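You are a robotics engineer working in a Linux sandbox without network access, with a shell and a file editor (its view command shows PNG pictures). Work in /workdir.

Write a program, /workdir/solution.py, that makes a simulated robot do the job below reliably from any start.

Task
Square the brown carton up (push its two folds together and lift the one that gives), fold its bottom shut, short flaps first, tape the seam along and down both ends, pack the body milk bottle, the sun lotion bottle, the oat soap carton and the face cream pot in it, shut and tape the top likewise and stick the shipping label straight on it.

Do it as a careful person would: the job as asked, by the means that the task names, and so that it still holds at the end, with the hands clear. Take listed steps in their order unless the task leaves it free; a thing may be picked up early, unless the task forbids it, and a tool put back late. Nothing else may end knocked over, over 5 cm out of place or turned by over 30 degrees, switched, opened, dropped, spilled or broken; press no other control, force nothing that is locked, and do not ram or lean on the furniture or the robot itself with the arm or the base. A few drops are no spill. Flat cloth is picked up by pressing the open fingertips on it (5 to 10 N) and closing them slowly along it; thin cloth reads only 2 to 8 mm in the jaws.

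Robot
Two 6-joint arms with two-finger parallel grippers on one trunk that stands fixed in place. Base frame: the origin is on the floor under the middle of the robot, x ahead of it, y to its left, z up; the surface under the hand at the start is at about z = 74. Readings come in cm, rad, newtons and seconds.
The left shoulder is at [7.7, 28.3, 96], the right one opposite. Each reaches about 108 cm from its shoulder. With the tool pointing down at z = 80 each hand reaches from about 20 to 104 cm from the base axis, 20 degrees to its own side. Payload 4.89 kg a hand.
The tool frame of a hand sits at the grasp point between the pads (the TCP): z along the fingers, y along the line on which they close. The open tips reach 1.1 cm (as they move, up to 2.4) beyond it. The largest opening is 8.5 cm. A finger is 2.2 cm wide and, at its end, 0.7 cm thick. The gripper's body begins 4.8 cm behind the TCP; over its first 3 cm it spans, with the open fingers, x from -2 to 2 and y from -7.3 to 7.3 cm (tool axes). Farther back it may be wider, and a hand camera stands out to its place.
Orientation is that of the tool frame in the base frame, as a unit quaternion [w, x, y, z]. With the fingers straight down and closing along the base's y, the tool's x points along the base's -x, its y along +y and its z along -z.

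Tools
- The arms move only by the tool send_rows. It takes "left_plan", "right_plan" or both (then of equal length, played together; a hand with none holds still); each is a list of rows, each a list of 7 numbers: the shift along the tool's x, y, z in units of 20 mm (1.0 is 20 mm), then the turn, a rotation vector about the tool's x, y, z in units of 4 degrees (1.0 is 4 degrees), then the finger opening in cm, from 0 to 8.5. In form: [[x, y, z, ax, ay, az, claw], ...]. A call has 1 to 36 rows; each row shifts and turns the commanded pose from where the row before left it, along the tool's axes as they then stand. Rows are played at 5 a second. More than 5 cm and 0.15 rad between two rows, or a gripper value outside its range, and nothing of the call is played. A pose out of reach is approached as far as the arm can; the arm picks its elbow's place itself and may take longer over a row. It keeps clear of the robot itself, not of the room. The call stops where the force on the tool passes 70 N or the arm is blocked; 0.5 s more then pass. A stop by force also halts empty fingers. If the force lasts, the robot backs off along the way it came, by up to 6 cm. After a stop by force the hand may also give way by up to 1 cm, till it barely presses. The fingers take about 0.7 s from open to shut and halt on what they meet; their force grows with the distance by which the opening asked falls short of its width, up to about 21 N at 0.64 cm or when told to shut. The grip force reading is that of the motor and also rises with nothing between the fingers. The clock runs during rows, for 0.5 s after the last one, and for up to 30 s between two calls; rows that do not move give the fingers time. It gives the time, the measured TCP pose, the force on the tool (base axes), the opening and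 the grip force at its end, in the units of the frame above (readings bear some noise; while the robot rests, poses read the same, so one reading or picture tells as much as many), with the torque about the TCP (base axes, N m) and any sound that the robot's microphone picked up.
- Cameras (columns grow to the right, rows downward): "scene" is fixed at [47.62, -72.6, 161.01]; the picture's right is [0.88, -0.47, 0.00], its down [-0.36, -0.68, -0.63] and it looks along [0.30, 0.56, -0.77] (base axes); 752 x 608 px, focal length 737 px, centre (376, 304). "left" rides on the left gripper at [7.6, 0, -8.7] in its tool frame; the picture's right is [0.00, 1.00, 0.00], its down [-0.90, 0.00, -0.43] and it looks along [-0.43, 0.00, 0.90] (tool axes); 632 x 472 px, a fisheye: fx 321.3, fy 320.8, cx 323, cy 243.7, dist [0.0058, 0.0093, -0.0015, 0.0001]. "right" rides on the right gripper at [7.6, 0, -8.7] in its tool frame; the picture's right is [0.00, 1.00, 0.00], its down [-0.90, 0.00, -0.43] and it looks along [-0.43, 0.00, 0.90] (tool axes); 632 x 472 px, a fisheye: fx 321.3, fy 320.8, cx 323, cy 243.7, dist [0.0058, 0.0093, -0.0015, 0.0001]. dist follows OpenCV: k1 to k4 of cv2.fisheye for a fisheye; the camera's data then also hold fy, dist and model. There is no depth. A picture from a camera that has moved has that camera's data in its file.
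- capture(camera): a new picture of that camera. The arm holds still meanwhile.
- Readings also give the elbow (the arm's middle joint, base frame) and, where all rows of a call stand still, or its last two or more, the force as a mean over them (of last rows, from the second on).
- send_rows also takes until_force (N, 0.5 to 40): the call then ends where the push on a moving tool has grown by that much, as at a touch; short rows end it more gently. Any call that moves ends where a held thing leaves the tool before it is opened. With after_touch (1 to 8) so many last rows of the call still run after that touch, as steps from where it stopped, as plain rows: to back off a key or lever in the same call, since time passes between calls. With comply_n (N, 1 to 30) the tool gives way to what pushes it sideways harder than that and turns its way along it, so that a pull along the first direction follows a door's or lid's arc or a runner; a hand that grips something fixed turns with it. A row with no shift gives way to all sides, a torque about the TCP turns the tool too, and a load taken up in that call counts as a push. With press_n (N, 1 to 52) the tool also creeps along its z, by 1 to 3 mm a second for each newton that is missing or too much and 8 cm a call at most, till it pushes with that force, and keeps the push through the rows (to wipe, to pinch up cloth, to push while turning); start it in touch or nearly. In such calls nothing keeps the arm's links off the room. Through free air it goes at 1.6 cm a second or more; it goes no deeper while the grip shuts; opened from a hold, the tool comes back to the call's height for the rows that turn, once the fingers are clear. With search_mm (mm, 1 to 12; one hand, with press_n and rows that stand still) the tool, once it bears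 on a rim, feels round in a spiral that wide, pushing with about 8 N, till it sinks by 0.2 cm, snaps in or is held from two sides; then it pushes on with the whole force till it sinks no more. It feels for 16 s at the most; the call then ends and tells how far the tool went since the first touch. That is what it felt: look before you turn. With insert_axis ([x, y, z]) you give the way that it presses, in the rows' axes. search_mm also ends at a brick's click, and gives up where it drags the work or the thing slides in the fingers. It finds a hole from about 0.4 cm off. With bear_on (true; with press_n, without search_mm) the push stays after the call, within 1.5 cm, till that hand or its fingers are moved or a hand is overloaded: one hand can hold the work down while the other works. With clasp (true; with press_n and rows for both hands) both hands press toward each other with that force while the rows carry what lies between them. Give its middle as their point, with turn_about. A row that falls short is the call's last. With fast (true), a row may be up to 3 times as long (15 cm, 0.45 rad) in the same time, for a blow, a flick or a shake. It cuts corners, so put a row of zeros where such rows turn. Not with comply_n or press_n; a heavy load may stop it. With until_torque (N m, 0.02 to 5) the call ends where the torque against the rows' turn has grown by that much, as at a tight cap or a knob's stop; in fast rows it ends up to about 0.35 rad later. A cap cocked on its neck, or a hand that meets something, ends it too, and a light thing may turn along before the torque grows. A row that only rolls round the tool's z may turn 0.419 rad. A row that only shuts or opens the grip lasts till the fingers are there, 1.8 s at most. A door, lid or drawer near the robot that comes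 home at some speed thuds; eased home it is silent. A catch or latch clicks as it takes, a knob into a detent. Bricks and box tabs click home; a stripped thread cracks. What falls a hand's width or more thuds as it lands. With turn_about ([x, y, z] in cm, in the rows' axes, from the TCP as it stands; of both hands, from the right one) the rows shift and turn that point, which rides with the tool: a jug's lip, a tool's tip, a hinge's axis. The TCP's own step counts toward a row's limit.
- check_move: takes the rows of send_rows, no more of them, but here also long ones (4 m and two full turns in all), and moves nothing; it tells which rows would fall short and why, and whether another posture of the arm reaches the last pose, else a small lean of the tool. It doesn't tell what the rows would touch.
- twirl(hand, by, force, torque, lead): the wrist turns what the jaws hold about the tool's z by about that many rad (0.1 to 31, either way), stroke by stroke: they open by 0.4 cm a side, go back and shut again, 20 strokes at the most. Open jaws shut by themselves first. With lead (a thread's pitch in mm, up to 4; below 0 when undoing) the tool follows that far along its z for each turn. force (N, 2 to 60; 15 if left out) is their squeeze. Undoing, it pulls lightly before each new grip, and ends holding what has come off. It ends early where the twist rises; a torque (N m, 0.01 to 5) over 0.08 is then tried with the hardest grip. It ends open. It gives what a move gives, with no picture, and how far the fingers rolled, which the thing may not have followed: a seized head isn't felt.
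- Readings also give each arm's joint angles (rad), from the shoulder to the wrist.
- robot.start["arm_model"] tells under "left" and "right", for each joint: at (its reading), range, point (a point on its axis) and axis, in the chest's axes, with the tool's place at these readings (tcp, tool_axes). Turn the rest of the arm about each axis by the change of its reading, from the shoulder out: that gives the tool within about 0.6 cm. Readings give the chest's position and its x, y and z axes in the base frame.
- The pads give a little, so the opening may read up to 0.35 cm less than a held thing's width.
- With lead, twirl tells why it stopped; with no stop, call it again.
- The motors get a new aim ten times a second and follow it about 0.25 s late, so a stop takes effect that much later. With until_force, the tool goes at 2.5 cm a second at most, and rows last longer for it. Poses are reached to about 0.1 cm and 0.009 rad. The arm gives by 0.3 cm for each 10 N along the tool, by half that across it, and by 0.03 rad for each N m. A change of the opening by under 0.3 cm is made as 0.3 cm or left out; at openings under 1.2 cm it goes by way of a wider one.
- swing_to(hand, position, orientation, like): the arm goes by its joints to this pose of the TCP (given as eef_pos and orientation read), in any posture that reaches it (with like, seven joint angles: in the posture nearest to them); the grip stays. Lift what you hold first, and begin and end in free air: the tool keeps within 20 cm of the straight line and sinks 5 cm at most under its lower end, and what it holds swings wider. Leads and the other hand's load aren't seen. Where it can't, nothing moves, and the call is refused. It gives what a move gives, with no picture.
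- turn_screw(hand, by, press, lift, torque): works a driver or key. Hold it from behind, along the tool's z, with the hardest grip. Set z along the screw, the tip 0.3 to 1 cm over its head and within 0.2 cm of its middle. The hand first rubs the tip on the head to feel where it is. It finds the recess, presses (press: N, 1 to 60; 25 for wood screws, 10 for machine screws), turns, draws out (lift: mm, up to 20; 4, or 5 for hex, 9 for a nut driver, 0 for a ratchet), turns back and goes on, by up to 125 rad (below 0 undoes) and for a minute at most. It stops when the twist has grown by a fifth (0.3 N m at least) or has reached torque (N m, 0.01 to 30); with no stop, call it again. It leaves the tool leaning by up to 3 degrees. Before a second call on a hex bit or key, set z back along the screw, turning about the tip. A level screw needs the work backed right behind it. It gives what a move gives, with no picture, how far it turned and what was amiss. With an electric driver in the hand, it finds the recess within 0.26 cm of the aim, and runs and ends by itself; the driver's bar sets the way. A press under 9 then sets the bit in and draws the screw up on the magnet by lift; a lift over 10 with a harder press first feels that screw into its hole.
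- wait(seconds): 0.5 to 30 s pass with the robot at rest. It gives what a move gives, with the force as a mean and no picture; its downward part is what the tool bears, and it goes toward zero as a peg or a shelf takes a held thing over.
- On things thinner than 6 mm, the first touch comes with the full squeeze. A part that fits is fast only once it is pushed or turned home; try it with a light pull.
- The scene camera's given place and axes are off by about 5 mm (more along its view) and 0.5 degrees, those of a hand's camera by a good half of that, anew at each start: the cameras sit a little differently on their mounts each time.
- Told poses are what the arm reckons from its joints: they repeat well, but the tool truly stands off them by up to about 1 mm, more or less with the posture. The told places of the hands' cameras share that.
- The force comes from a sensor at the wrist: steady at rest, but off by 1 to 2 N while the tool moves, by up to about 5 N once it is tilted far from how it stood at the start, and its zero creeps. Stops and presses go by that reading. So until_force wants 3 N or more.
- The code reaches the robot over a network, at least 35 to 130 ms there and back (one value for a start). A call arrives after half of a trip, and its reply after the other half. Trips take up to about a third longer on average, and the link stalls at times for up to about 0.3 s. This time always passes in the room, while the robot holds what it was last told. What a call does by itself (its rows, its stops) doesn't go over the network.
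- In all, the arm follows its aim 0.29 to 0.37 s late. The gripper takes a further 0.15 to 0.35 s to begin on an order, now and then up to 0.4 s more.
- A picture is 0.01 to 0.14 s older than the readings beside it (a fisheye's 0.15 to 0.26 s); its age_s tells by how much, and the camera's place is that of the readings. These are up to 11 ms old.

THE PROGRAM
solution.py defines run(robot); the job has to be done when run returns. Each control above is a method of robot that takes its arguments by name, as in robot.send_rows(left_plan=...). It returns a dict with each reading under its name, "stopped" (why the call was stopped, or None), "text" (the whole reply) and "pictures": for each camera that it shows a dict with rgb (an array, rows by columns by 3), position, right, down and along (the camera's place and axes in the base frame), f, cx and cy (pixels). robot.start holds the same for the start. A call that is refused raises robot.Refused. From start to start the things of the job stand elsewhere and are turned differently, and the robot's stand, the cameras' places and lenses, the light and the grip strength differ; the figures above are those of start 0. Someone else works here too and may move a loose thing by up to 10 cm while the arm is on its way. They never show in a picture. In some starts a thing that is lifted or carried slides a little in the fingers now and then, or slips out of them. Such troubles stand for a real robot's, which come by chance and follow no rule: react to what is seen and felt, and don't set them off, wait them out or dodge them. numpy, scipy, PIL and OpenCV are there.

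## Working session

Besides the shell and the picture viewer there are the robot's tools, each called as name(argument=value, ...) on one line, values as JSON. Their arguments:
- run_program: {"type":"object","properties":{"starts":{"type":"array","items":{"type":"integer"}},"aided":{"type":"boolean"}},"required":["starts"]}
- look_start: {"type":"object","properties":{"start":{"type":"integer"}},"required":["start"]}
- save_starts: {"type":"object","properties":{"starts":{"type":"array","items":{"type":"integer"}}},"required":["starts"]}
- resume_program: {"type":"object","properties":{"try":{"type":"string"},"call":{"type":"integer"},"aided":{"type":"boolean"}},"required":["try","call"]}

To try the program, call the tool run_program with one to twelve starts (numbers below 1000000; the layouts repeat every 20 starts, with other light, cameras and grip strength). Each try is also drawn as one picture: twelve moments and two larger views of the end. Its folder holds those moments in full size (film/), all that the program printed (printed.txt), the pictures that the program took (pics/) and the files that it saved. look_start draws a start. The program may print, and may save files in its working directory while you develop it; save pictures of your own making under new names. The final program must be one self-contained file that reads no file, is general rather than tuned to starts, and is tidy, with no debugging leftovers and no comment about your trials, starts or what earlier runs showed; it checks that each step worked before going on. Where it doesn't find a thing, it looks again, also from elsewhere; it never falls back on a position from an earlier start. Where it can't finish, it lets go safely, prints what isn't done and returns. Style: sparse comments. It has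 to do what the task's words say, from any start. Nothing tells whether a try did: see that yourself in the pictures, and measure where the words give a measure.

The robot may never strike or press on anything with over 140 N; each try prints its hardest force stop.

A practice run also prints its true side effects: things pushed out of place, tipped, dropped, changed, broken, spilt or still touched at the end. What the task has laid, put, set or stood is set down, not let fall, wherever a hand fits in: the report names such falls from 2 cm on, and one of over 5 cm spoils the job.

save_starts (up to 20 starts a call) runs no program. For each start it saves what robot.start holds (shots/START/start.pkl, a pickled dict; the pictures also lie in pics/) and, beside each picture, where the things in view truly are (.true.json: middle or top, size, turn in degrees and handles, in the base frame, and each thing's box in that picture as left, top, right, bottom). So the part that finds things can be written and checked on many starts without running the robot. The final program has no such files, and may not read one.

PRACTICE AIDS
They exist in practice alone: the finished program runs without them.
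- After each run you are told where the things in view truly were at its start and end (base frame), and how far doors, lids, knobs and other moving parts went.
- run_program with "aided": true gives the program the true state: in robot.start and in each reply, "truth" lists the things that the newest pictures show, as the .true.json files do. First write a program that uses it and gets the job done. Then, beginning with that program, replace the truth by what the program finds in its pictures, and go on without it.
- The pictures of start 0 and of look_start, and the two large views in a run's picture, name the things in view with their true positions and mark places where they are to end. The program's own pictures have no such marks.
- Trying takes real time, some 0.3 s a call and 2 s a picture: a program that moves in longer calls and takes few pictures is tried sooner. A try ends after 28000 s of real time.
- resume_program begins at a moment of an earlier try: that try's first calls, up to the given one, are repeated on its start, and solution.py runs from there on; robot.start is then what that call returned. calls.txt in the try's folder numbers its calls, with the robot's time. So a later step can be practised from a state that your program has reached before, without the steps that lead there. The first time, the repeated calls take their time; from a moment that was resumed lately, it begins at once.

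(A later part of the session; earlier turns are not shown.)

```bash
cd /workdir; cat src/e_job.py
```

```text
# ---- The job.

SEAM_BEARING = 160.0
HIGH_RIM, LOW_RIM = WALL + FLAP, WALL + 0.2
GUN_GRIP = vec(-20.3, 3.45, 0.0)
GUN_HANDLE = GUN_GRIP - vec(*GUN_ROLL, -2.9)
ROLLER_PUSH = 7.0
LOOKOUTS = ((0, 22), (-10, 38), (4, 13))
# Width, height of the fingertips over the thing's foot, and where in the carton that foot goes.
GOODS = {
    "body milk bottle": (4.6, 0.7, (3.6, -1.2, 0.5)),
    "sun lotion bottle": (4.6, 0.7, (-3.6, -1.2, 0.5)),
    "oat soap carton": (5.5, 0.7, (0.0, -2.15, 0.4)),
    "face cream pot": (5.4, 1.5, (0.0, -2.15, 3.4)),
}


def clasping(centre, across, half, sweep):
    """Both hands with their fingertips on opposite walls, swung about the line between them."""
    return [tips_at(centre + out * half, turn(across, sweep) @ leaning(out, 30), 5.0, x=-1.1)
            for out in (across, -across)]


def gun_in_hand(sag):
    """Tool axes in the gun's axes: from the handle to the roller, toward the roll, and along the roller."""
    return turn(Y, -30 - sag) @ down()


class Job:
    """The steps of the job. Each begins with a look, so that it can be tried again.

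    The standing carton has its middle at c, its seam along d (toward the robot) and n across it (to the left).
    """

    def __init__(self, robot):
        self.arms = Arms(robot)
        self.seen, self.taken_from = {}, {}
        self.edge = self.far = self.place = self.pose = self.last_look = self.gun_home = None
        self.rim, self.flaps = HIGH_RIM, np.zeros(4)

    def steps(self):
        def shutting(end):
            return [(f"fold the {end}'s short flaps", self.fold_short_flaps),
                    (f"fold the {end}'s long flaps", self.fold_long_flaps),
                    (f"tape the {end}", self.tape), ("put the tape gun back", self.fetch_gun)]

        return [("find the things", self.survey), ("square the carton up", self.square),
                ("stand it bottom up", self.stand_up), ("turn it to the hands", self.turn_round), *shutting("bottom"),
                ("tip the carton on its end", self.tip_on_end), ("set it upright", self.set_upright),
                ("spread the top flaps", self.spread),
                *((f"pack the {name}", functools.partial(self.pack, name)) for name in GOODS), *shutting("top"),
                ("stick the label on", self.label), ("take the hands away", self.overview)]

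    def attempt(self, step):
        for tries_left in reversed(range(5)):
            try:
                return step()
            except (Failed, self.arms.robot.Refused) as trouble:
                self.let_go()
                if not tries_left:
                    raise Failed(trouble) from trouble
                print(f"Trying again: {trouble}")

    def let_go(self):
        """Frees and lifts both hands, and puts back what they hold."""
        arms = self.arms
        for hand in HANDS:
            with contextlib.suppress(Failed, arms.robot.Refused):
                position, axes, gap = arms.aim[hand]
                if hand not in arms.holding:
                    arms.grip(hand, min(WIDE, float(arms.read(hand, "finger_gap")) + 1.5))
                    position = position - 2 * axes[:, 2]
                arms.one(hand, (position, None, None),
                         (vec(*position[:2], max(position[2] + 8 * (hand in arms.holding), TABLE + 32)), None, None))
        for hand in list(arms.holding):
            with contextlib.suppress(Failed, arms.robot.Refused):
                self.put_back(hand)

    def put_back(self, hand):
        pose = self.taken_from[hand]
        self.arms.travel(self.rim + 13, **{hand: shifted(pose, 5 * Z)})
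        self.arms.one(hand, shifted(pose, -0.2 * Z), step=0.5, until_force=8)
        self.arms.release(hand, pose[2])
        self.arms.one(hand, shifted(pose, 10 * Z))

    # Looking

    def overview(self, ahead=0.0, aside=22.0):
        x = max(self.edge, 42) + 26 + ahead
        self.arms.travel(34, **{hand: (vec(min(x, 72), y, TABLE + 44), leaning(-X, max(x - 72, 0) - 8), WIDE)
                                for hand, y in zip(HANDS, (aside, -aside))})
        return self.arms.look(*HANDS)

    def search(self, *names):
        """Looks for things from high over the table, from one place after another."""
        missing = list(names)
        for lookout in LOOKOUTS:
            views = self.overview(*lookout)
            for name in list(missing):
                middle, half = (self.seen["tray"][1] - 12, 35) if name in GOODS else (0, 70)
                pose = locate(views, name, vec(self.edge + 21, middle), half, depth=23)
                if pose is not None:
                    self.seen[name] = pose
                    missing.remove(name)
            if not missing:
                return
        raise Failed(f"I can't find the {missing[0]}")

    def find(self, name, hand, axes, offset=(0, 0, 0)):
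        """Looks at a thing from above its last known place; searches the table if it has gone from there."""
        for _ in range(2):
            self.arms.travel(self.rim + 13, **{hand: (placed(offset, self.seen[name]) + 27 * Z, axes, WIDE)})
            pose = locate(self.arms.look(hand), name, self.seen[name], 17)
            if pose is not None:
                self.seen[name] = pose
                return pose
            self.search(name)
        raise Failed(f"I can't see the {name} from above")

    def axes(self):
        d = heading(self.pose[2])
        return spot(self.pose), d, np.cross(d, Z)

    def see_carton(self, shape, form=(), spread=(), top=25.0):
        """Fits the carton's pose and the values of its form to pictures from both sides."""
        form, spread = np.array(form, float), np.array(spread, float)
        for higher in (0, 8):
            c, d, n = self.axes()
            across = max(d, n, key=lambda v: v[1])
            self.arms.travel(top + 8, **{hand: (c + 11 * out + (top + 19 + higher) * Z, leaning(out, 22), WIDE)
                                         for hand, out in zip(HANDS, (across, -across))})
            views = self.arms.look(*HANDS)
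            patches = [Patch(view, c + top / 2 * Z, 28, "card tape", 240) for view in views]
            starts = [np.append(self.pose + way, form)
                      for way in itertools.product(range(-9, 10, 3), range(-9, 10, 3), (-16, 0, 16))]
            for _ in range(2):
                values, share = fit(patches, lambda v: [placed(points, v) for points in shape(*v[3:])], starts,
                                    np.append((1, 1, 4), spread / 2),
                                    lambda v: 2 * np.log1p(((v[3:] - form) / spread) ** 2).sum())
                starts = [values + np.append((0, 0, 0), spread * way)
                          for way in itertools.product((0, -3, 3), repeat=len(form))]
            if share > 0.8:
                self.pose = values[:3]
                return values[3:]
        raise Failed("the carton doesn't stand as it should")

    def see_flaps(self):
        """Looks at the standing carton, unless that is what the arms have just done."""
        if self.arms.state is not self.last_look:
            top = self.rim + FLAP * max(cosd(angle) for angle in self.flaps)
            self.flaps = self.see_carton(functools.partial(standing, self.rim), self.flaps, [12] * 4, top)
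            self.last_look = self.arms.state
        return self.axes()

    def survey(self):
        self.edge = table_edge(self.arms.calibrate())
        self.search("flat carton", "tray", "tape gun", "label")
        self.far = max(self.edge + 42, placed(THINGS["flat carton"].solids[0], self.seen["flat carton"])[:, 0].max() + 1)

    # Setting the carton up

    def slide(self, route):
        """Presses two fingertips on the flat carton and takes it along the route."""
        middle = (route[0][2] + route[-1][2]) / 2
        way = heading(90 - middle)
        way = way / max(abs(way[0]) / 16, abs(way[1]) / 10.2)

        def hands(pose, height):
            return [tips_at(placed(side * way, pose) + height * Z, down(pose[2] - middle), 0.0) for side in (1, -1)]

        self.arms.travel(12, **dict(zip(HANDS, hands(route[0], 4))))
        self.arms.both(hands(route[0], 0), step=0.8)
        expect(all(self.arms.force(hand)[2] > 5 for hand in HANDS), "a fingertip missed the carton")
        self.arms.both(*(hands(pose, 0) for pose in route[2:-1:2] + route[-1:]), step=0.7)
        self.arms.both(hands(route[-1], 4), step=1.0)

    def make_room(self):
        for _ in range(8):
            route = slide_route(self.seen["flat carton"], room_round(kit(self.seen), self.far), self.edge)
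            if not route:
                return
            self.slide(list(itertools.takewhile(lambda pose: abs(pose[2] - route[0][2]) < 47, route)))
            self.search("flat carton", "tray", "tape gun")
        raise Failed("the flat carton won't slide to where the hands fit")

    def square(self):
        """The left hand pushes one fold along the table while the right hand lifts the other."""
        arms = self.arms
        self.search("flat carton", "tray", "tape gun")
        self.make_room()
        flat = self.seen["flat carton"]
        aligned = turn(Z, flat[2] + 90)

        def hands(angle, squeeze=0.0, press=0.0):
            fold = 18.5 - 11 * (1 - cosd(min(angle, 90))) + 0.12 * max(0, angle - 108)
            lean = np.clip((angle - 50) * 0.75, 4, 44)
            height = 0.12 + 2.2 * sind(lean)
            face = (CARD - (max(height, CARD * (1 + cosd(angle))) - CARD) * cosd(angle)) / sind(angle)
            left = tips_at(vec(0, fold + face - squeeze, height), leaning(Y, lean), 5.0, x=-1.1)
            right = tips_at(vec(0, fold - 22 - 15 * cosd(angle) + squeeze, 0.25 + 15 * sind(angle) - press),
                            turn(X, np.interp(angle, [20, 100], [22, 6])) @ down(), 5.0, y=-2.5)
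            return [(spot(flat) + aligned @ position, aligned @ axes, gap) for position, axes, gap in (left, right)]

        beside = hands(2, -1.0)
        arms.travel(14, **{hand: shifted(pose, 6 * Z) for hand, pose in zip(HANDS, beside)})
        expect(arms.both(beside, step=0.5, until_force=12), "there is no room beside the folds")
        arms.both(hands(2, 1.2), step=0.5)
        expect(all(norm(arms.force(hand)[:2]) > 15 for hand in HANDS), "the folds aren't between the hands")
        arms.both(hands(5, 1.2), hands(10, 1.1), step=0.4)
        arms.both(hands(15, 0.9), hands(20, 0.6), hands(35, 0.3), step=0.7)
        if not arms.both(*(hands(angle, 0.2, 0.1) for angle in range(40, 71, 10)), step=0.5, until_force=22):
            arms.both(hands(40), hands(20), hands(2), beside, step=1.0)
            raise Failed("the carton doesn't open")
        arms.both(*(hands(angle, 0.1, 0.2) for angle in (80, 90, 100)), hands(108, 0, 0.3), step=1.0)

        # Bent past square, the card springs back to square.
        position, axes, _ = hands(108)[0]
        out = aligned @ Y
        arms.one("left", (position - 6 * axes[:, 2] + 2 * out, None, None), (position + 14 * (out + Z), None, None))
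        arms.one("right", *(hands(angle, 0, 0.15)[1] for angle in (114, 120, 126, 131, 135)), step=0.8)
        arms.wait(3)
        arms.one("right", *(hands(angle, 0, -0.3)[1] for angle in range(130, 79, -10)), hands(80, -1, -4)[1], step=1.2)
        self.pose = vec(*(spot(flat) + out)[:2], bearing(out))
        expect(abs(self.see_carton(tube, [0], [4], 16)[0]) < 4, "the carton sprang back")

    def tip(self, start, across, end, across_end, half, sweep, height):
        """Clasps the carton at a point, lifts that to the height, turns it a quarter over and sets it down."""
        arms = self.arms
        beside = clasping(start, across, half + 2.5, sweep)
        arms.travel(29, **{hand: shifted(pose, 3 * Z) for hand, pose in zip(HANDS, beside)})
        arms.both(beside)
        free = [arms.force(hand) for hand in HANDS]
        arms.both(clasping(start, across, half - 0.45, sweep), step=0.6)
        if min(norm(arms.force(hand) - tare) for hand, tare in zip(HANDS, free)) < 7:
            arms.both(beside)
            raise Failed("the carton isn't between the hands")
        arms.both(*(clasping(vec(*(start + (end - start) * t)[:2], TABLE + height),
                             unit(across + (across_end - across) * t), half - 0.45, sweep + 90 * t)
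                    for t in np.linspace(0, 1, 7)), clasping(end + Z, across_end, half - 0.45, sweep + 90), step=1.4)
        arms.both(clasping(end, across_end, half - 0.45, sweep + 90), step=0.5)
        arms.both(clasping(end, across_end, half + 2.5, sweep + 90), step=0.8)
        arms.both(clasping(end + 6 * Z, across_end, half + 5, sweep + 70),
                  clasping(vec(*end[:2], TABLE + 28), across_end, half + 5, 0))

    def stand_up(self):
        room = room_round(kit(self.seen))
        x = max(59, self.edge + 12)
        self.place = vec(x, max(range(-15, 26), key=lambda y: min(room(x, y), 17.5) - 0.1 * abs(y)))
        self.see_carton(tube, [0], [4], 16)
        c, d, _ = self.axes()
        self.tip(c + HALF_WIDTH * Z, d, spot(self.place, FLAP + WALL / 2), Y, HALF_LENGTH, -45, 16.7)
        self.pose = vec(*self.place, 90)

    def turn_round(self):
        """Takes the standing carton by its short flaps and turns its seam to where both arms reach well."""
        def hands(pose, height, gap):
            return [(placed(vec(side * 11.2, 0, height), pose), down(pose[2] - 90), gap) for side in (1, -1)]

        goal, held = vec(*self.place, SEAM_BEARING), self.rim + 5.8
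        for _ in range(4):
            self.see_flaps()
            if abs(goal[2] - self.pose[2]) < 7 and norm((goal - self.pose)[:2]) < 2.5:
                return
            self.arms.travel(held + 8, **dict(zip(HANDS, hands(self.pose, held + 6, 5.0))))
            expect(self.arms.both(hands(self.pose, held, 5.0), step=0.5, until_force=8), "a flap is in the way")
            self.arms.both(hands(self.pose, held, 0.0), hands(self.pose, held, 0.0))
            self.arms.both(*(hands(pose, held + 1, 0.0) for pose in np.linspace(self.pose, goal, 8)),
                           hands(goal, held, 0.0), step=1.2)
            self.arms.both(hands(goal, held, 5.0), hands(goal, held, 5.0))
            self.arms.both(hands(goal, held + 8, 5.0))
            self.pose = goal.copy()
        raise Failed("the carton won't turn")

    def tip_on_end(self):
        c, _, n = self.see_flaps()
        goal = vec(*self.place, SEAM_BEARING) + 2 * X
        self.tip(c + (FLAP + WALL / 2) * Z, n, spot(goal, HALF_LENGTH), heading(goal[2] - 90), HALF_WIDTH, -60, 17.7)
        self.pose = goal

    def set_upright(self):
        self.see_carton(on_end, top=2 * HALF_LENGTH)
        c, d, n = self.axes()
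        goal = vec(*self.place, SEAM_BEARING) + 2 * X
        self.tip(c + d + HALF_LENGTH * Z, n, spot(goal, 6.4), heading(goal[2] - 90), HALF_WIDTH, -60, 15.9)
        self.pose, self.rim, self.flaps = goal, LOW_RIM, np.zeros(4)

    # Folding

    def on_flaps(self, short, angle, radius, lean, off=0.0, inside=False):
< truncated lines 292-469 >
... see_roller(self, held):
        """Measures how the gun sits in the fingers, from the left camera's view of its roller."""
        view = self.arms.look("left")[0]
        position, axes = self.arms.measured("right")

        def roller(values):
            points = np.vstack([drum(1.3, (-2.4, 2.4)), block([-3], [1.25], (-2.4, 2.4))])
            return [(points - vec(-values[1], GUN_GRIP[1], -0.15)) @ gun_in_hand(values[0]) @ axes.T + position]

        patch = Patch(view, roller(held)[0].mean(axis=0), 9, "tape orange")
        patch.score = ndimage.grey_closing(patch.score, 15)  # bridges the glint on the tape
        held, share = fit([patch], roller, [held + (sag, slide) for sag in range(-12, 13, 2) for slide in range(-2, 3)],
                          (1.0, 0.4), lambda values: (values[1] + GUN_GRIP[0]) ** 2)
        expect(share > 0.35 and abs(held[0] - 7) < 14, "the tape gun has turned in the fingers")
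        return held

    def lay_tape(self):
        """Rolls the tape up the far wall, along the seam and down the near wall, where it tears off."""
        arms = self.arms
        _, d, n = self.axes()
        held, leg = vec(8.0, 20.3), 6.0 if self.rim > LOW_RIM else 4.5
        arms.one("right", self.gun_at(-15.5, 9, 0, held))
        for _ in range(3):
            arms.one("right", self.gun_at(-14.5, 2.0, 0, held), step=1.5)
            before, held = held, self.see_roller(held)
            if abs(held - before) @ (0.36, 1) < 0.6:
                break

        def roll(*places, step, shift=(0.0, 0.0)):
            arms.one("right", *(self.gun_at(s + shift[0], z + shift[1], tilt, held) for s, z, tilt in places), step=step)

        def bear(place, way, stiffness):
            """Shifts the roller that way (along, up) till it presses as it should."""
            shift = 0.0
            for _ in range(4):
                roll(place, step=0.4, shift=vec(*way) * shift)
                arms.wait()
                push = (free - arms.force("right")) @ (d * way[0] + Z * way[1])
                if -1.3 < push - ROLLER_PUSH < 2.8:
                    break
                shift = np.clip(shift + (ROLLER_PUSH - push) / stiffness, -1.5, 1.5)
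            expect(push > 4, "the roller doesn't bear on the carton")
            return vec(*way) * shift

        roll((-14.5, -leg, 0), step=1.5)
        arms.wait()
        free = arms.force("right")
        shift = bear((-10.9, -leg, 0), (1, 0), 5)
        roll((-10.9, -leg / 2, 5), (-10.9, -0.3, 12), step=0.6, shift=shift)
        roll((-11.2, 0.7, 15), (-11.2, 1.1, 15), (-10.5, 1.1, 15), step=0.3, shift=shift / 2)
        shift = bear((-9.5, 0.9, 15), (0, -1), 20)
        roll((-4, 0.9, 20), step=0.8, shift=shift)

        # The tape now holds the flaps; the left hand makes way and pins the carton from the side.
        lifted = shifted(arms.aim["left"], 4 * Z)
        arms.one("left", lifted, shifted(lifted, 12 * n), self.pressing(n, -1, 13, 5, 5.0),
                 self.pressing(n, -1, 6, 2.5, 5.0))
        arms.one("left", self.pressing(n, -1, 6, -0.9, 5.0), step=0.6)
        roll((4, 0.8, 35), (10.5, 0.5, 55), step=0.9, shift=shift)
        roll((12.5, 0.5, 58), (13.2, 0, 60), (13.6, -1.5, 60), step=0.6, shift=shift)
        arms.wait()
        free = arms.force("right")
        shift = bear((11.8, -1.5, 60), (-1, 0), 14)
        roll((11.8, -leg, 60), step=0.6, shift=shift)
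        roll((14.5, -leg, 60), (16, 2 - leg, 55), (16, 8, 30), step=1.5)
        arms.move({"left": [shifted(arms.aim["left"], 8 * Z + 6 * n)], "right": [shifted(arms.aim["right"], -22 * Y)]})

    def is_taped(self):
        """Whether there is tape on both sides of the whole seam and on both end walls."""
        c, d, _ = self.axes()
        top = self.rim + CARD / 2
        self.arms.travel(top + 14, left=(c + 11 * d + (top + 14) * Z, leaning(d, 25), WIDE),
                         right=(c - 11 * d + (top + 14) * Z, leaning(heading(self.pose[2] + 145), 25), WIDE))
        views = self.arms.look(*HANDS)
        grids = [sheet((x, x + 7), (y, y + 0.4), top) for x in (-10.5, -3.5, 3.5) for y in (-0.9, 0.5)]
        grids += [sheet((top - 3.2, top - 1), (-0.9, 0.9), x)[..., ::-1] for x in (HALF_LENGTH, -HALF_LENGTH)]
        return all(share_of(views, placed(grid, self.pose), "tape orange") > 0.7 for grid in grids)

    def tape(self):
        arms = self.arms
        if self.flaps.min() > 85 and self.is_taped():
            return
        self.fetch_gun()
        _, d, _ = self.see_flaps()
        self.gun_home = self.seen["tape gun"]
        self.find("tape gun", "right", down(self.gun_home[2]), (-6, 0, 0))
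        arms.travel(self.rim + 13, left=self.pressing(d, 8, 0, 6.5, WIDE))
        arms.one("left", self.pressing(d, 8, 0, 2, 8.0), self.pressing(d, 8, 0, 0, 7.0),
                 self.pressing(d, 8, 0, -0.8, 7.0), step=0.8)
        expect(7 < arms.force("left")[2] < 35, "the flaps don't lie flat under the fingers")
        self.take_gun()
        self.lay_tape()
        self.flaps = np.full(4, 90.0)
        self.put_back("right")
        self.gun_home = None
        self.see_flaps()
        expect(self.is_taped(), "the tape doesn't cover the seam and both ends")

    # Packing

    def drag_clear(self, name, grip):
        """Draws a thing by its top away from its neighbours and from the tray's rim."""
        arms, pose, half = self.arms, self.seen[name], GOODS[name][0] / 2
        arms.one("left", shifted(grip, 22 * Z))
        views = arms.look("left")
        others = {other: locate(views, other, pose, 18) for other in GOODS if other != name}
        corners = placed(block((-14.3, 14.3), (-9.3, 9.3), [0]), self.seen["tray"])
        room = room_round([placed(THINGS[other].solids[0], at) for other, at in others.items() if at is not None]
                          + [corners[[a, b]] for a, b in ((0, 1), (1, 3), (3, 2), (2, 0))])
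        needed = np.vstack([outline((-1.5, 1.5), (-half - 2.2, half + 2.2)) @ grip[1].T + grip[0],
                            placed(THINGS[name].solids[0] * 0.9, pose)])
        shift = max((reach * heading(yaw) for reach in (1.5, 3, 4.5, 6) for yaw in range(0, 360, 15)),
                    key=lambda way: min(room(*(needed + way)[:, :2].T).min(), 1.5) - 0.1 * norm(way))
        on_top = tips_at(spot(pose, 2.5), grip[1], 1.5)
        arms.one("left", *[shifted(on_top, 8 * Z)] * 3)
        expect(not arms.one("left", on_top, step=0.5, until_force=4), f"the {name} isn't under the fingertips")
        arms.wait()
        pressing = shifted(arms.aim["left"], (arms.force("left")[2] - 7) / 25 * Z)
        arms.one("left", pressing, shifted(pressing, shift), shifted(pressing, shift + 3 * Z), step=0.5)
        self.seen[name] = pose + shift

    def grip_on(self, name, floor=0.4):
        """Fingers open round a thing, with the camera on the side away from the carton."""
        pose, (width, height, _) = self.seen[name], GOODS[name]
        way = self.axes()[2] if "pot" in name else heading(115 + wrap(pose[2] - 115, 180))
        middle = placed(X, pose) - 0.6 * way if "bottle" in name else spot(pose)
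        return opened(tips_at(middle + (floor + height) * Z, leaning(way, 0), width), width + 1.8)

    def lift(self, name, grip):
        self.taken_from["left"] = grip
        self.arms.grasp("left", GOODS[name][0])
        self.arms.one("left", shifted(grip, 3 * Z), step=1.0)

    def take(self, name):
        arms, axes, clear = self.arms, leaning(self.axes()[2], 0), (5.2 - GOODS[name][1]) * Z
        self.seen.setdefault(name, self.seen["tray"])
        self.find(name, "left", axes)
        for _ in range(4):
            arms.travel(self.rim + 10 if arms.aim["left"][0][2] > TABLE + 15 else 12,
                        left=opened(shifted(self.grip_on(name), clear), WIDE))
            before, pose = self.seen[name], locate(arms.look("left"), name, self.seen[name], 14)
            self.seen[name] = self.find(name, "left", axes) if pose is None else pose
            if pose is not None and norm((pose - before)[:2]) < 1.5:
                break
        grip = self.grip_on(name)
        arms.one("left", *[shifted(grip, clear)] * 3)
        if not arms.one("left", grip, step=0.5, until_force=6):
            self.drag_clear(name, grip)
            raise Failed(f"there was no room beside the {name}")
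        self.lift(name, grip)

    def take_again(self, name):
        """Picks up a thing that fell into the carton, if the hand fits round it."""
        grip = self.grip_on(name, GOODS[name][2][2])
        self.arms.travel(22, left=shifted(grip, 18 * Z))
        with contextlib.suppress(Failed):
            if self.arms.one("left", grip, step=0.5, until_force=6):
                self.lift(name, grip)
                return True
        self.let_go()
        print(f"The {name} fell into the carton and stays as it lies.")
        return False

    def part_bottles(self):
        """Opens the fingers between the bottles, which makes a bed for the soap."""
        arms = self.arms
        c, d, n = self.axes()
        middle = np.mean([(spot(self.seen[name]) - c) @ d for name in GOODS if "bottle" in name])
        between = tips_at(c + np.clip(middle, -1.5, 1.5) * d - 1.8 * n + 2.1 * Z, leaning(n, 0), 0.0)
        arms.travel(self.rim + 13, left=shifted(between, 4 * Z))
        arms.one("left", between, step=0.5, until_force=10)
        if arms.measured("left")[0][2] < between[0][2] + 0.9:
            between = tips_at(c - 1.8 * n + 2.1 * Z, leaning(n, 0), 0.0)
            arms.one("left", *(opened(shifted(between, -0.02 * gap ** 2 * Z), gap)
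                               for gap in (2, 4, 6, 7, 8, WIDE, WIDE)))
            arms.grip("left", 6.0)
        arms.one("left", shifted(arms.aim["left"], 20 * Z))

    def is_packed(self, name):
        arms = self.arms
        c, _, n = self.axes()
        arms.travel(22, left=(c - 2 * n + 22 * Z, leaning(n, 0), WIDE))
        pose = locate(arms.look("left"), name, c, 11)
        if pose is None or any(abs(turn(Z, -self.pose[2]) @ (spot(pose) - c)) > (HALF_LENGTH, HALF_WIDTH, 1)):
            return False
        self.seen[name] = pose
        return True

    def pack(self, name):
        arms = self.arms
        c, d, n = self.see_flaps()
        width, height, (along, across, floor) = GOODS[name]
        if name not in self.seen or not self.is_packed(name):
            if name == "oat soap carton":
                self.part_bottles()
            self.take(name)
        elif not self.take_again(name):
            return
        goal = tips_at(c + d * along + n * across + (floor + height) * Z, leaning(n, 0), width)
        arms.travel(self.rim + 13, left=shifted(goal, (self.rim + 1.5 - floor) * Z))
        arms.check_hold("left")
        if arms.one("left", shifted(goal, 1.2 * Z), step=0.5, until_force=8):
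            arms.one("left", shifted(goal, -0.8 * Z), step=0.25, until_force=4)
        expect(arms.measured("left")[0][2] - goal[0][2] + floor < 4.8, f"the {name} doesn't go in")
        arms.release("left", width + 1.2)
        arms.one("left", (c - 2 * n + 22 * Z, None, None), step=2.0)
        expect(self.is_packed(name), f"I don't see the {name} in the carton")

    # Labelling

    def take_label(self):
        """Pinches the corner that stands out over the feeder, from the right side, and peels the label off."""
        arms = self.arms
        label = self.find("label", "right", down())
        along, inward = heading(label[2]), heading(label[2] + 90)
        axes = frame(inward * cosd(26) - Z * sind(26), -along)

        def corner(depth, height, gap):
            return opened(tips_at(placed((-4.7, depth - 3.8, 7.5 + height), label), axes, 0.0), gap)

        arms.travel(20, right=corner(-3, 1, 3.0))
        expect(arms.one("right", corner(1.8, 0, 3.0), step=0.5, until_force=6), "the label's corner isn't free")
        arms.one("right", corner(1.8, 0.6, 3.0), corner(1.8, 0.6, 0.0), corner(1.8, 0.6, 0.0))
        arms.one("right", corner(1.8, 5, 0.0), corner(0, 10, 0.0), step=0.5)

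    def label(self):
        arms = self.arms
        c, d, n = self.see_flaps()
        top = self.rim + CARD / 2
        watching = self.pressing(n, 0, 2, 10, WIDE)
        arms.travel(top + 14, left=watching)
        self.take_label()

        # The label droops from the pinch so that its far edge touches first.
        aim = c - 3.0 * n + top * Z
        axes, pinch = frame(n * cosd(20) - Z * sind(20), d), aim + 4.7 * d + (3.8 - 5.8 * cosd(20)) * n

        def holding(back, height, gap=0.0):
            return opened(tips_at(pinch - back * n + height * Z, axes, 0.0), gap)

        def hanging(values):
            paper = block(np.linspace(-10.4, 1, 5), (-2.0, 5.8), [0])
            paper[:, 2] = -0.015 * paper[:, 0] ** 2
            plane = np.array([d, n * cosd(28) - Z * sind(28), Z * cosd(28) + n * sind(28)])
            return [pinch + 4.5 * Z + (paper @ turn(Z, values[2]).T + vec(*values[:2], 0)) @ plane]

        arms.travel(top + 12, right=holding(0, 4.5))
        values, share = fit([Patch(arms.look("left")[0], aim + 3 * Z, 12, "white")], hanging,
                            list(itertools.product((-1, 0, 1), (-1, 0, 1), range(-20, 21, 5))), (0.4, 0.4, 3))
        expect(share > 0.55, "the label isn't in the fingers")
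        axes, pinch = turn(Z, values[2]) @ axes, pinch - d * values[0] - n * values[1]
        arms.one("right", holding(0, 4.5), holding(0, 2.0), step=0.5)
        arms.one("right", holding(0, 2.0, 1.0), holding(0, 2.0, 1.0), holding(0, 1.7, 1.0))
        arms.one("left", self.pressing(n, 0, -1.0, 4, 6.0), self.pressing(n, 0, -2.0, 2, 6.0))
        arms.one("left", self.pressing(n, 0, -2.0, -0.5, 6.0), step=0.4)
        arms.one("right", holding(5, 1.7, 1.0), step=0.5)
        arms.one("right", holding(12, 8, 1.0))
        for across, gap in itertools.product((-0.7, -3.0, -5.4), (8.0, 2.6)):
            above = self.pressing(n, 0, across, 1.5, gap, 8)
            arms.one("left", shifted(arms.aim["left"], 2 * Z), above, above, above, step=1.0)
            arms.one("left", shifted(above, -2 * Z), step=0.4)
        arms.one("left", shifted(arms.aim["left"], 3 * Z), watching)
        stuck, share = fit([Patch(arms.look("left")[0], aim, 12, "white")],
                           lambda pose: [placed(block((-5.7, 5.7), (-3.8, 3.8), [top]), pose)],
                           [(aim[0], aim[1], self.pose[2])], (0.5, 0.5, 3))
        if share < 0.75 or abs(stuck[2] - self.pose[2]) > 5:
            print("Not done well: the label doesn't lie flat and straight.")


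def run(robot):
    job = Job(robot)
    steps = job.steps()
    for done, (name, step) in enumerate(steps):
        try:
            job.attempt(step)
        except Failed as trouble:
            print(f"Could not {name}: {trouble}.")
            if step != job.fetch_gun:
                print(f"Not done: {'; '.join(name for name, _ in steps[done:])}.")
                return
    print("The carton is packed, taped and labelled.")
```

```bash
cd /workdir; sed -n 288,472p src/e_job.py
```

```text
    # Folding

    def on_flaps(self, short, angle, radius, lean, off=0.0, inside=False):
        """Both hands with their fingertips on a pair of flaps that stand at this angle."""
        c, d, n = self.axes()
        way, half, height, gap = (d, HALF_LENGTH, self.rim - 0.4, 0.0) if short else (n, HALF_WIDTH, self.rim, 5.0)
        poses = []
        for out in (way, -way):
            normal = (out * cosd(angle) + Z * sind(angle)) * (-1 if inside else 1)
            point = c + out * (half - CARD / 2) + height * Z + radius * (Z * cosd(angle) - out * sind(angle))
            poses.append(touching(point + normal * (CARD / 2 + off), normal, leaning(out, lean), gap))
        return poses

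    def fold_in_turn(self, short, path, lean):
        """Each hand folds its flap while the other braces the wall, or the carton would slide; then both do."""
        arms = self.arms
        ready, beside, brace = (self.on_flaps(short, 0, radius, lean, off)
                                for radius, off in ((3, 1.2), (-0.8, 1.2), (-1, 0)))
        for own, other in ((1, 0), (0, 1)):
            arms.one(HANDS[other], ready[other], beside[other], brace[other], step=1.0)
            folded = arms.one(HANDS[own], *(poses[own] for poses in path), step=0.5, until_force=20)
            arms.one(HANDS[own], *(poses[own] for poses in path[-2::-1] if folded), ready[own], step=1.2)
            arms.one(HANDS[other], beside[other], ready[other], step=1.0)
            expect(folded, "a flap catches")
        arms.both(*path, step=1.0)

    def fold_short_flaps(self):
        """Creased well past level, they stay down under the long flaps."""
        arms = self.arms
        self.see_flaps()

        def at(angle, off=0.0):
            return self.on_flaps(True, angle, 4.6, 8, off)

        arms.travel(self.rim + 13, **dict(zip(HANDS, self.on_flaps(True, 0, 9.5, 0, 2.5))))
        expect(arms.both(self.on_flaps(True, 0, 4.6, 4, 2.5), step=0.5, until_force=8), "a short flap is in the way")
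        self.fold_in_turn(True, [at(angle) for angle in range(0, 91, 15)], 9)
        self.flaps[:2] = 60
        arms.both(at(110), at(130), at(153 if self.rim > LOW_RIM else 150), step=0.5, until_force=14)
        arms.wait(16)
        arms.both(at(110), at(85, 3), step=1.2)
        arms.both(at(85, 11))
        self.flaps[:2] = 88
        self.see_flaps()
        expect(self.flaps[:2].min() > 70, "a short flap doesn't stay down")

    def fold_long_flaps(self):
        arms = self.arms
        c, _, n = self.see_flaps()

        def at_edges(angle, off=0.0):
            """The fingers' flat sides against the flaps' free edges, which would catch under the linkage above."""
            return [tips_at(c + out * (HALF_WIDTH - FLAP * sind(angle) + off) + (self.rim + FLAP * cosd(angle)) * Z
                            + 1.8 * leaning(out, 15)[:, 2], leaning(out, 15), 5.0, x=-1.1) for out in (n, -n)]

        widest = min(0.0, self.flaps[2:].min())
        beside = at_edges(widest, 2.0)
        arms.travel(self.rim + 13, **{hand: shifted(pose, 4 * Z) for hand, pose in zip(HANDS, beside)})
        expect(arms.both(beside, step=0.5, until_force=8), "a long flap is in the way")
        path = [self.on_flaps(False, angle, radius, 28) for angle, radius in
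                ((15, 3.2), (35, 3.7), (50, 4.5), (65, 5), (80, 5), (90, 5))]
        if widest < -12:
            arms.both(*(at_edges(angle) for angle in np.linspace(widest, -5, 6)), step=0.8)
            expect(arms.both(self.on_flaps(False, 10, 5.5, 20), self.on_flaps(False, 30, 5.2, 28), *path[2:],
                             step=0.5, until_force=20), "a flap catches")
        else:
            self.fold_in_turn(False, path, 28)
        self.flaps = vec(90, 90, 45, 45)
        arms.both(self.on_flaps(False, 96, 5, 28), step=0.5)
        arms.wait(8)
        arms.both(*path[4:1:-1], self.on_flaps(False, 30, 5, 28, 3), step=1.2)
        self.see_flaps()
        expect(self.flaps[2:].min() > 28, "a long flap doesn't stay down")

    def spread(self):
        """Bends the long flaps outward, so that a hand gets down to the bottom."""
        arms = self.arms
        self.see_flaps()

        def inside(angle, radius=5.0, off=0.0):
            return self.on_flaps(False, angle, radius, 15, off, inside=True)

        arms.travel(self.rim + 13, **dict(zip(HANDS, inside(0, 9.5, 1.6))))
        expect(arms.both(inside(0, 5.5, 1.6), step=0.5, until_force=8), "a long flap is in the way")
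        arms.both(*(inside(-angle) for angle in (10, 30, 50, 70, 90, 100, 110)), step=1.0)
        arms.wait(4)
        arms.both(inside(-90), inside(-70), inside(-50), inside(-30, 6, 1), inside(-10, 12, 1), step=1.2)
        self.flaps[2:] = -62
        self.see_flaps()
        expect(self.flaps[2:].max() < -40, "the long flaps sprang back")

    # Taping

    def pressing(self, out, along, across, height, gap, lean=28):
        """The left fingertips over a place on the shut flaps."""
        c, d, n = self.axes()
        return touching(c + d * along + n * across + (self.rim + CARD / 2 + height) * Z, Z, leaning(out, lean), gap)

    def take_gun(self):
        arms, gun = self.arms, self.seen["tape gun"]
        for _ in range(3):
            grip = (placed(GUN_HANDLE, gun), turn(Z, gun[2]) @ gun_in_hand(0), 5.0)
            arms.travel(12, right=opened(shifted(grip, 7 * Z), WIDE))
            again = locate(arms.look("right"), "tape gun", gun, 14)
            if again is not None and norm((again - gun)[:2]) < 1.5:
                break
            gun = self.find("tape gun", "right", down(gun[2]), (-6, 0, 0))
        expect(arms.one("right", grip, step=0.5, until_force=8), "the tape gun's handle isn't free")
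        self.taken_from["right"] = grip
        arms.grasp("right", 2.2)
        arms.one("right", shifted(grip, (self.rim + 11) * Z), step=1.5)

    def see_fallen_gun(self):
        for lookout in LOOKOUTS:
            gun = locate_fallen_gun(self.overview(*lookout), vec(self.edge + 18, -10), 45, (0, self.rim))
            if gun is not None:
                floor, views, hand = self.rim * (gun[2] > TABLE + self.rim), [], HANDS[int(gun[1] < 0)]
                for aside in (8, -8):
                    above = spot(gun, max(self.rim + 14, floor + 24)) + aside * heading(gun[3] + 90)
                    self.arms.travel(self.rim + 14, **{hand: (above - X * max(above[0] - 76, 0), down(), WIDE)})
                    views += self.arms.look(hand)
                gun = locate_fallen_gun(views, gun, 14, [floor])
                if gun is not None:
                    return gun
        raise Failed("I can't find the tape gun")

    def lay_gun_right(self, gun, side):
        """Held by the end of its handle, the gun pivots till it hangs, and can then be laid down on any side."""
        arms, home = self.arms, self.gun_home
        on_edge, flipped = side % 2, side not in (0, -1)
        end = gun[:3] - 6 * gun_axes(*gun[3:])[:, 0]
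        reaching = turn(heading(gun[3] + 90), -np.clip(2 * (end[0] - 82), 0, 30) * cosd(gun[3]))
        grip = (vec(*end[:2], max(end[2], TABLE + 2.7)),
                reaching @ down(20 + np.clip(wrap(gun[3] + 180 * flipped - 20), -153, 147)), 4.8 + on_edge)
        rest, ahead = placed(GUN_HANDLE - 6 * X + 2 * on_edge * Z, home), heading(home[2])

        def laying(angle, lean, roll=0.0):
            """A gun on edge comes down aslant, with its roll lowest, so that it sinks onto its plate."""
            return (rest + 26.5 * (ahead * (1 - cosd(angle)) + Z * sind(angle)),
                    turn(ahead, roll * on_edge) @ leaning(-ahead, lean), 6.0)

        self.overview(-10, 38)
        above, past = vec(min(end[0], 90), end[1], TABLE + 26), vec(min(end[0], 80), -30, TABLE + 32)
        arms.travel(32, right=(past, *grip[1:]))
        arms.one("right", (above, None, None), shifted(grip, 5 * Z))
        arms.one("right", grip, step=0.5, until_force=8)
        expect(norm(arms.measured("right")[0] - grip[0]) < 1.5, "the end of the tape gun's handle isn't free")
        self.taken_from["right"] = grip
        arms.grasp("right", 3.0, 1.3)
        over = vec(min(rest[0] + 8, 62), -32, TABLE + 39)
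        arms.one("right", *((point, None, None) for point in (grip[0] + 5 * Z, above, past, over)), step=1.5)
        arms.travel(39, right=(over, down(home[2]), 0.0))
        arms.one("right", (over, leaning(-ahead, -33 * flipped), None), (over, leaning(-ahead, 20), None),
                 shifted(laying(60, 38), 5 * Z), laying(60, 38), laying(45, 32), laying(30, 26, 12),
                 laying(15, 20, 25), laying(0, 15, 50), step=1.0)
        arms.release("right", 6.0)
        arms.one("right", shifted(arms.aim["right"], -6 * arms.aim["right"][1][:, 2]), (rest + 20 * Z, None, None))

    def fetch_gun(self):
        """Brings a gun that has fallen, or can't be gripped where it lies, back to its place."""
        for tries in range(4):
            if self.gun_home is None:
                return
            gun = self.see_fallen_gun()
            side = round(wrap(gun[5]) / 90)
            if (side == 0 and abs(wrap(gun[3] - self.gun_home[2])) < 20
                    and norm(gun[:3] - placed(GUN_HANDLE, self.gun_home)) < 2.5 + 2 * tries):
                self.seen["tape gun"], self.gun_home = self.gun_home, None
                return
            self.lay_gun_right(gun, side)
        raise Failed("the tape gun won't lie as it should")

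    def gun_at(self, along, height, tilt, held):
        """The right hand's pose for a place of the roller over the seam; held is the gun's sag and length."""
        c, d, _ = self.axes()
        a, b = -d * sind(tilt) - Z * cosd(tilt), -d * cosd(tilt) + Z * sind(tilt)
        gun = np.column_stack([a, b, np.cross(a, b)])
        return (c + d * along + (self.rim + CARD / 2 + height) * Z + gun @ vec(-held[1], GUN_GRIP[1], -0.15),
                gun @ gun_in_hand(held[0]), 0.0)

    def see_roller(self, held):
        """Measures how the gun sits in the fingers, from the left camera's view of its roller."""
        view = self.arms.look("left")[0]
        position, axes = self.arms.measured("right")
```

```bash
cd /workdir; cat src/a_head.py src/c_arms.py src/d_plan.py
```

```text
"""Sets up a flat carton, tapes its bottom, packs it, tapes its top and labels it.

Lengths are in cm and angles in degrees. A pose on the table is (x, y, yaw).
"""
import collections
import contextlib
import functools
import itertools
import math
import re

import cv2
import numpy as np
from scipy import ndimage, optimize, sparse
from scipy.sparse import csgraph
from scipy.spatial.transform import Rotation

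X, Y, Z = np.eye(3)
HANDS = ("left", "right")
TABLE = 74.0
WIDE = 8.5


class Failed(Exception):
    """A step that cannot be finished."""


def expect(condition, complaint):
    if not condition:
        raise Failed(complaint)


def vec(*parts):
    return np.array(parts, float)


def norm(v):
    return float(np.linalg.norm(v))


def unit(v):
    return np.asarray(v, float) / norm(v)


def sind(angle):
    return math.sin(math.radians(angle))


def cosd(angle):
    return math.cos(math.radians(angle))


def wrap(angle, period=360.0):
    return (angle + period / 2) % period - period / 2


def heading(yaw):
    return vec(cosd(yaw), sind(yaw), 0)


def bearing(v):
    return math.degrees(math.atan2(v[1], v[0]))


def spot(pose, height=0.0):
    return vec(pose[0], pose[1], TABLE + height)


def turn(axis, angle):
    x, y, z = unit(axis)
    K = np.array([[0, -z, y], [z, 0, -x], [-y, x, 0]])
    return np.eye(3) + sind(angle) * K + (1 - cosd(angle)) * K @ K


def placed(points, pose):
    """Points of a thing, measured from its spot on the table, in the base frame."""
    return np.asarray(points, float) @ turn(Z, pose[2]).T + spot(pose)


def frame(z, x):
    """Tool axes with the fingers along z and the camera's side toward x."""
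    z = unit(z)
    y = unit(np.cross(z, x))
    return np.column_stack([np.cross(y, z), y, z])


# ---- Moving. A hand's pose is (position, tool axes, opening); None keeps a part as it is.

def down(yaw=0.0):
    """Fingers straight down; at yaw 0 the camera is on the robot's side."""
    return frame(-Z, -heading(yaw))


def leaning(out, lean):
    """The camera is on the side `out`, and the wrist leans that way."""
    return frame(-Z * cosd(lean) - out * sind(lean), out)


def tips_at(point, axes, gap, x=0.0, y=0.0):
    """The pose that brings a place on the fingertips' end plane to the point."""
    reach = np.interp(gap, [0, 2, 4, 6, 7.5, 8.5], [2.45, 2.42, 2.22, 1.87, 1.47, 1.12])
    return point - axes @ vec(x, y, reach), axes, gap


def touching(point, normal, axes, gap):
    """The pose in which the fingertips just touch a surface at the point."""
    return tips_at(point + normal * (1.1 * abs(normal @ axes[:, 0]) + (gap / 2 + 0.7) * abs(normal @ axes[:, 1])),
                   axes, gap)


def shifted(pose, by):
    return pose[0] + by, pose[1], pose[2]


def opened(pose, gap):
    return pose[0], pose[1], gap


def rotvec(start, end):
    return Rotation.from_matrix(start.T @ end).as_rotvec()


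def halfway(hand, start, end):
    """Tool axes midway, going round the way that the wrist's range allows."""
    middle = -45 if hand == "left" else 45
    spin = wrap(bearing(-end[:, 0]) - middle) - wrap(bearing(-start[:, 0]) - middle)
    return turn(Z, spin / 2) @ start @ Rotation.from_rotvec(rotvec(start, turn(Z, -spin) @ end) / 2).as_matrix()


class Arms:
    """Both arms with their cameras, moved by poses in the base frame."""

    def __init__(self, robot):
        self.robot, self.state = robot, robot.start
        self.aim = {hand: (*self.measured(hand), WIDE) for hand in HANDS}
        self.holding, self.mount, self.white = set(), {}, {}

    def read(self, hand, what):
        return np.array(self.state[f"{hand}_{what}"], float)

    def measured(self, hand):
        w, x, y, z = self.read(hand, "orientation")
        return self.read(hand, "eef_pos"), Rotation.from_quat([x, y, z, w]).as_matrix()

    def force(self, hand):
        return self.read(hand, "mean force" if f"{hand}_mean force" in self.state else "contact_force")

    def calibrate(self):
        for hand in HANDS:
            view = View(self.state["pictures"][hand])
            self.white[hand], self.mount[hand] = view.white, mount_error(view, *self.measured(hand))
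        return [self.view(hand, self.state) for hand in HANDS]

    def view(self, hand, reply):
        return View(reply["pictures"][hand], self.measured(hand)[1] @ self.mount[hand], self.white[hand])

    def look(self, *hands):
        self.wait()
        for hand in hands:
            if norm(self.force(hand)) < 6:
                self.settle(hand)
        return [self.view(hand, self.robot.capture(camera=hand)) for hand in hands]

    def wait(self, seconds=0.5):
        self.state = self.robot.wait(seconds=seconds)

    def settle(self, hand, pressing=False):
        """Takes the aim from the readings; a hand that presses stands short of its aim."""
        position, axes = self.measured(hand)
        force = self.force(hand)
        self.aim[hand] = (position - force / 25 * (pressing and norm(force) > 6), axes, self.aim[hand][2])

    def split(self, paths, step):
        """Per hand the poses, one to a row, that lead along its path. A hand that holds something stays shut."""
        poses = {hand: [self.aim[hand]] for hand in paths}
        for goals in zip(*paths.values()):
            legs = {}
            for hand, goal in zip(paths, goals):
                start = poses[hand][-1]
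                position, axes, gap = (old if new is None else new for old, new in zip(start, goal))
                legs[hand] = (start, position - start[0], rotvec(start[1], axes), gap * (hand not in self.holding))
            count = max(1, *(math.ceil(max(norm(way) / step, norm(spin) / 0.12) - 1e-3)
                             for _, way, spin, _ in legs.values()))
            for hand, (start, way, spin, gap) in legs.items():
                poses[hand] += [(start[0] + way * t, start[1] @ Rotation.from_rotvec(spin * t).as_matrix(), gap)
                                for t in np.arange(1, count + 1) / count]
        return {hand: poses[hand][1:] for hand in paths}

    def move(self, paths, step=3.0, **options):
        """Takes each hand along its poses, in step with the other. False if a touch ended the move early."""
        for _ in range(12):
            poses = self.split(paths, step)
            total = len(next(iter(poses.values())))
            count = math.ceil(total / math.ceil(total / 36))
            plans = {f"{hand}_plan": [[*map(float, a[1].T @ (b[0] - a[0]) / 2),
                                       *map(float, np.degrees(rotvec(a[1], b[1])) / 4), float(b[2])]
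                                      for a, b in zip([self.aim[hand], *poses[hand]], poses[hand][:count])]
                     for hand in poses}
            self.state = self.robot.send_rows(**plans, **options)
            stop = self.state["stopped"] or ""
            row = re.search(r"row (\d+)", stop)
            count = min(count, int(row.group(1))) if row else count
            for hand in poses:
                self.aim[hand] = poses[hand][count - 1]
                if any(key.startswith(f"{hand} hand out of reach") for key in self.state):
                    self.settle(hand)
            if "left the tool" in stop:
                # The end of a mere press is told so too. Either way both hands have gone slack.
                poses = {hand: poses.get(hand, [self.aim[hand]] * total) for hand in HANDS}
                count -= 1
                for hand in HANDS:
                    self.settle(hand)
                for hand in list(self.holding):
                    self.check_hold(hand)
            elif stop:
                for hand in poses:
                    self.settle(hand, pressing=True)
                expect("as much as was asked" in stop, stop)
                return False
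            if count == total:
                return True
            paths = {hand: poses[hand][count:] for hand in poses}
        raise Failed("the arm keeps stopping")

    def one(self, hand, *poses, **options):
        return self.move({hand: poses}, **options)

    def both(self, *pairs, **options):
        return self.move(dict(zip(HANDS, zip(*pairs))), **options)

    def travel(self, height, **goals):
        """Up to that height over the table at least, across, and down to the goals."""
        paths = {}
        for hand, goal in goals.items():
            start = self.aim[hand]
            first, last = (pose[0] + Z * max(0.0, TABLE + height - pose[0][2]) for pose in (start, goal))
            paths[hand] = [(first, None, None), ((first + last) / 2, halfway(hand, start[1], goal[1]), goal[2]),
                           (last, goal[1], None), goal]
        self.move(paths, step=4.0)

    def grip(self, hand, gap):
        self.one(hand, (None, None, gap), (None, None, gap))

    def grasp(self, hand, width, within=0.6):
        self.grip(hand, 0.0)
        self.wait()
        expect(abs(self.read(hand, "finger_gap") - width) < within, "the fingers missed their hold")
        self.holding.add(hand)

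    def check_hold(self, hand):
        self.wait()
        if self.read(hand, "finger_gap") < 1.0:
            self.holding.discard(hand)
            raise Failed("the thing slipped out of the fingers")

    def release(self, hand, gap):
        self.holding.discard(hand)
        self.grip(hand, gap)


# ---- Making room: things are slid to where the fingers fit beside them.

def room_round(solids, far=139):
    """A function that tells how far points on the table are from the solids and from a line across the table."""
    blocked = np.zeros((280, 400), np.uint8)
    for points in solids:
        cv2.fillConvexPoly(blocked, cv2.convexHull((2 * points[:, 1::-1] + (200, 0)).round().astype(np.int32)), 1)
    blocked[round(2 * far):] = 1
    distance = (ndimage.distance_transform_edt(1 - blocked) - ndimage.distance_transform_edt(blocked)) / 2
    return lambda xs, ys: distance[np.clip(np.rint(2 * xs), 0, 279).astype(int),
                                   np.clip(np.rint(2 * ys) + 200, 0, 399).astype(int)]


def kit(seen):
    """The solids of the tray and the tape gun."""
    gun = [THINGS["tape gun"].solids[1], np.vstack([drum(5.4, [0]), drum(1.5, [0], -GUN_ROLL[0], -GUN_ROLL[1])])]
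    return [placed(THINGS["tray"].solids[0], seen["tray"]), *(placed(points, seen["tape gun"]) for points in gun)]


def outline(xs, ys):
    corners = block(xs, ys, [0])[[0, 1, 3, 2]]
    return np.vstack([np.linspace(a, b, math.ceil(norm(b - a) / 2), endpoint=False)
                      for a, b in zip(corners, np.roll(corners, 1, axis=0))])


def slide_route(flat, room, edge):
    """The cheapest way to a pose in which the carton can be squared; empty if it lies well already."""
    yaw = wrap(flat[2] + 90) - 90
    spans = (np.arange(-32, 17), np.arange(-18, 19),
             5 * np.arange(round(min(0, -90 - yaw) / 5) - 4, round(max(0, -90 - yaw) / 5) + 5))
    poses = np.stack(np.meshgrid(*spans, indexing="ij"), -1) + vec(flat[0], flat[1], yaw)
    xs, ys, yaws = np.moveaxis(poses, -1, 0)
    start = tuple(int(np.argmin(abs(span))) for span in spans)

    def clearance(points):
        turned = [points @ turn(Z, angle).T for angle in yaws[0, 0]]
        return np.dstack([room(xs[..., :1] + p[:, 0], ys[..., :1] + p[:, 1]).min(axis=2) for p in turned])

    body = clearance(outline((-18.5, 18.5), (-12.65, 12.65)))
    hands = clearance(np.vstack([outline((-22.2, -18.5), (-3.7, 3.7)), outline((18.5, 25), (-2.2, 2.2))]))
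    nearest = max(53, edge + 10)

    def unfit(spare):
        lacks = (20 * (spare - hands), 10 * (spare - body), 10 * (nearest + spare - xs),
                 4 * (xs + spare - min(edge + 27, 76)), 3 * (abs(yaws + 90) + 5 * spare - 15))
        return sum(np.maximum(lack, 0) for lack in lacks)

    toll = 1 + 4 * np.maximum(2 - body, 0) ** 2 + 20 * np.maximum(nearest - 3 - xs, 0)
    nodes = np.arange(toll.size).reshape(toll.shape)
    links = []
    for way in list(itertools.product((-1, 0, 1), repeat=3))[:13]:
        a, b = (tuple(slice(max(0, s * w), n + min(0, s * w)) for w, n in zip(way, toll.shape)) for s in (1, -1))
        links.append([part.ravel() for part in ((toll[a] + toll[b]) * norm(vec(*way) * (1, 1, 1.5)) / 8,
                                                nodes[a], nodes[b])])
    costs, rows, columns = (np.concatenate(part) for part in zip(*links))
    cost, before = csgraph.dijkstra(sparse.csr_matrix((costs, (rows, columns)), shape=(toll.size,) * 2),
                                    directed=False, indices=nodes[start], return_predecessors=True)
    route = [int(np.argmin(cost + unfit(1.2).ravel()))]
    if unfit(0.0)[start] <= unfit(0.0).flat[route[0]] + 3:
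        return []
    while before[route[-1]] >= 0:
        route.append(before[route[-1]])
    return list(poses.reshape(-1, 3)[route[::-1]])
```

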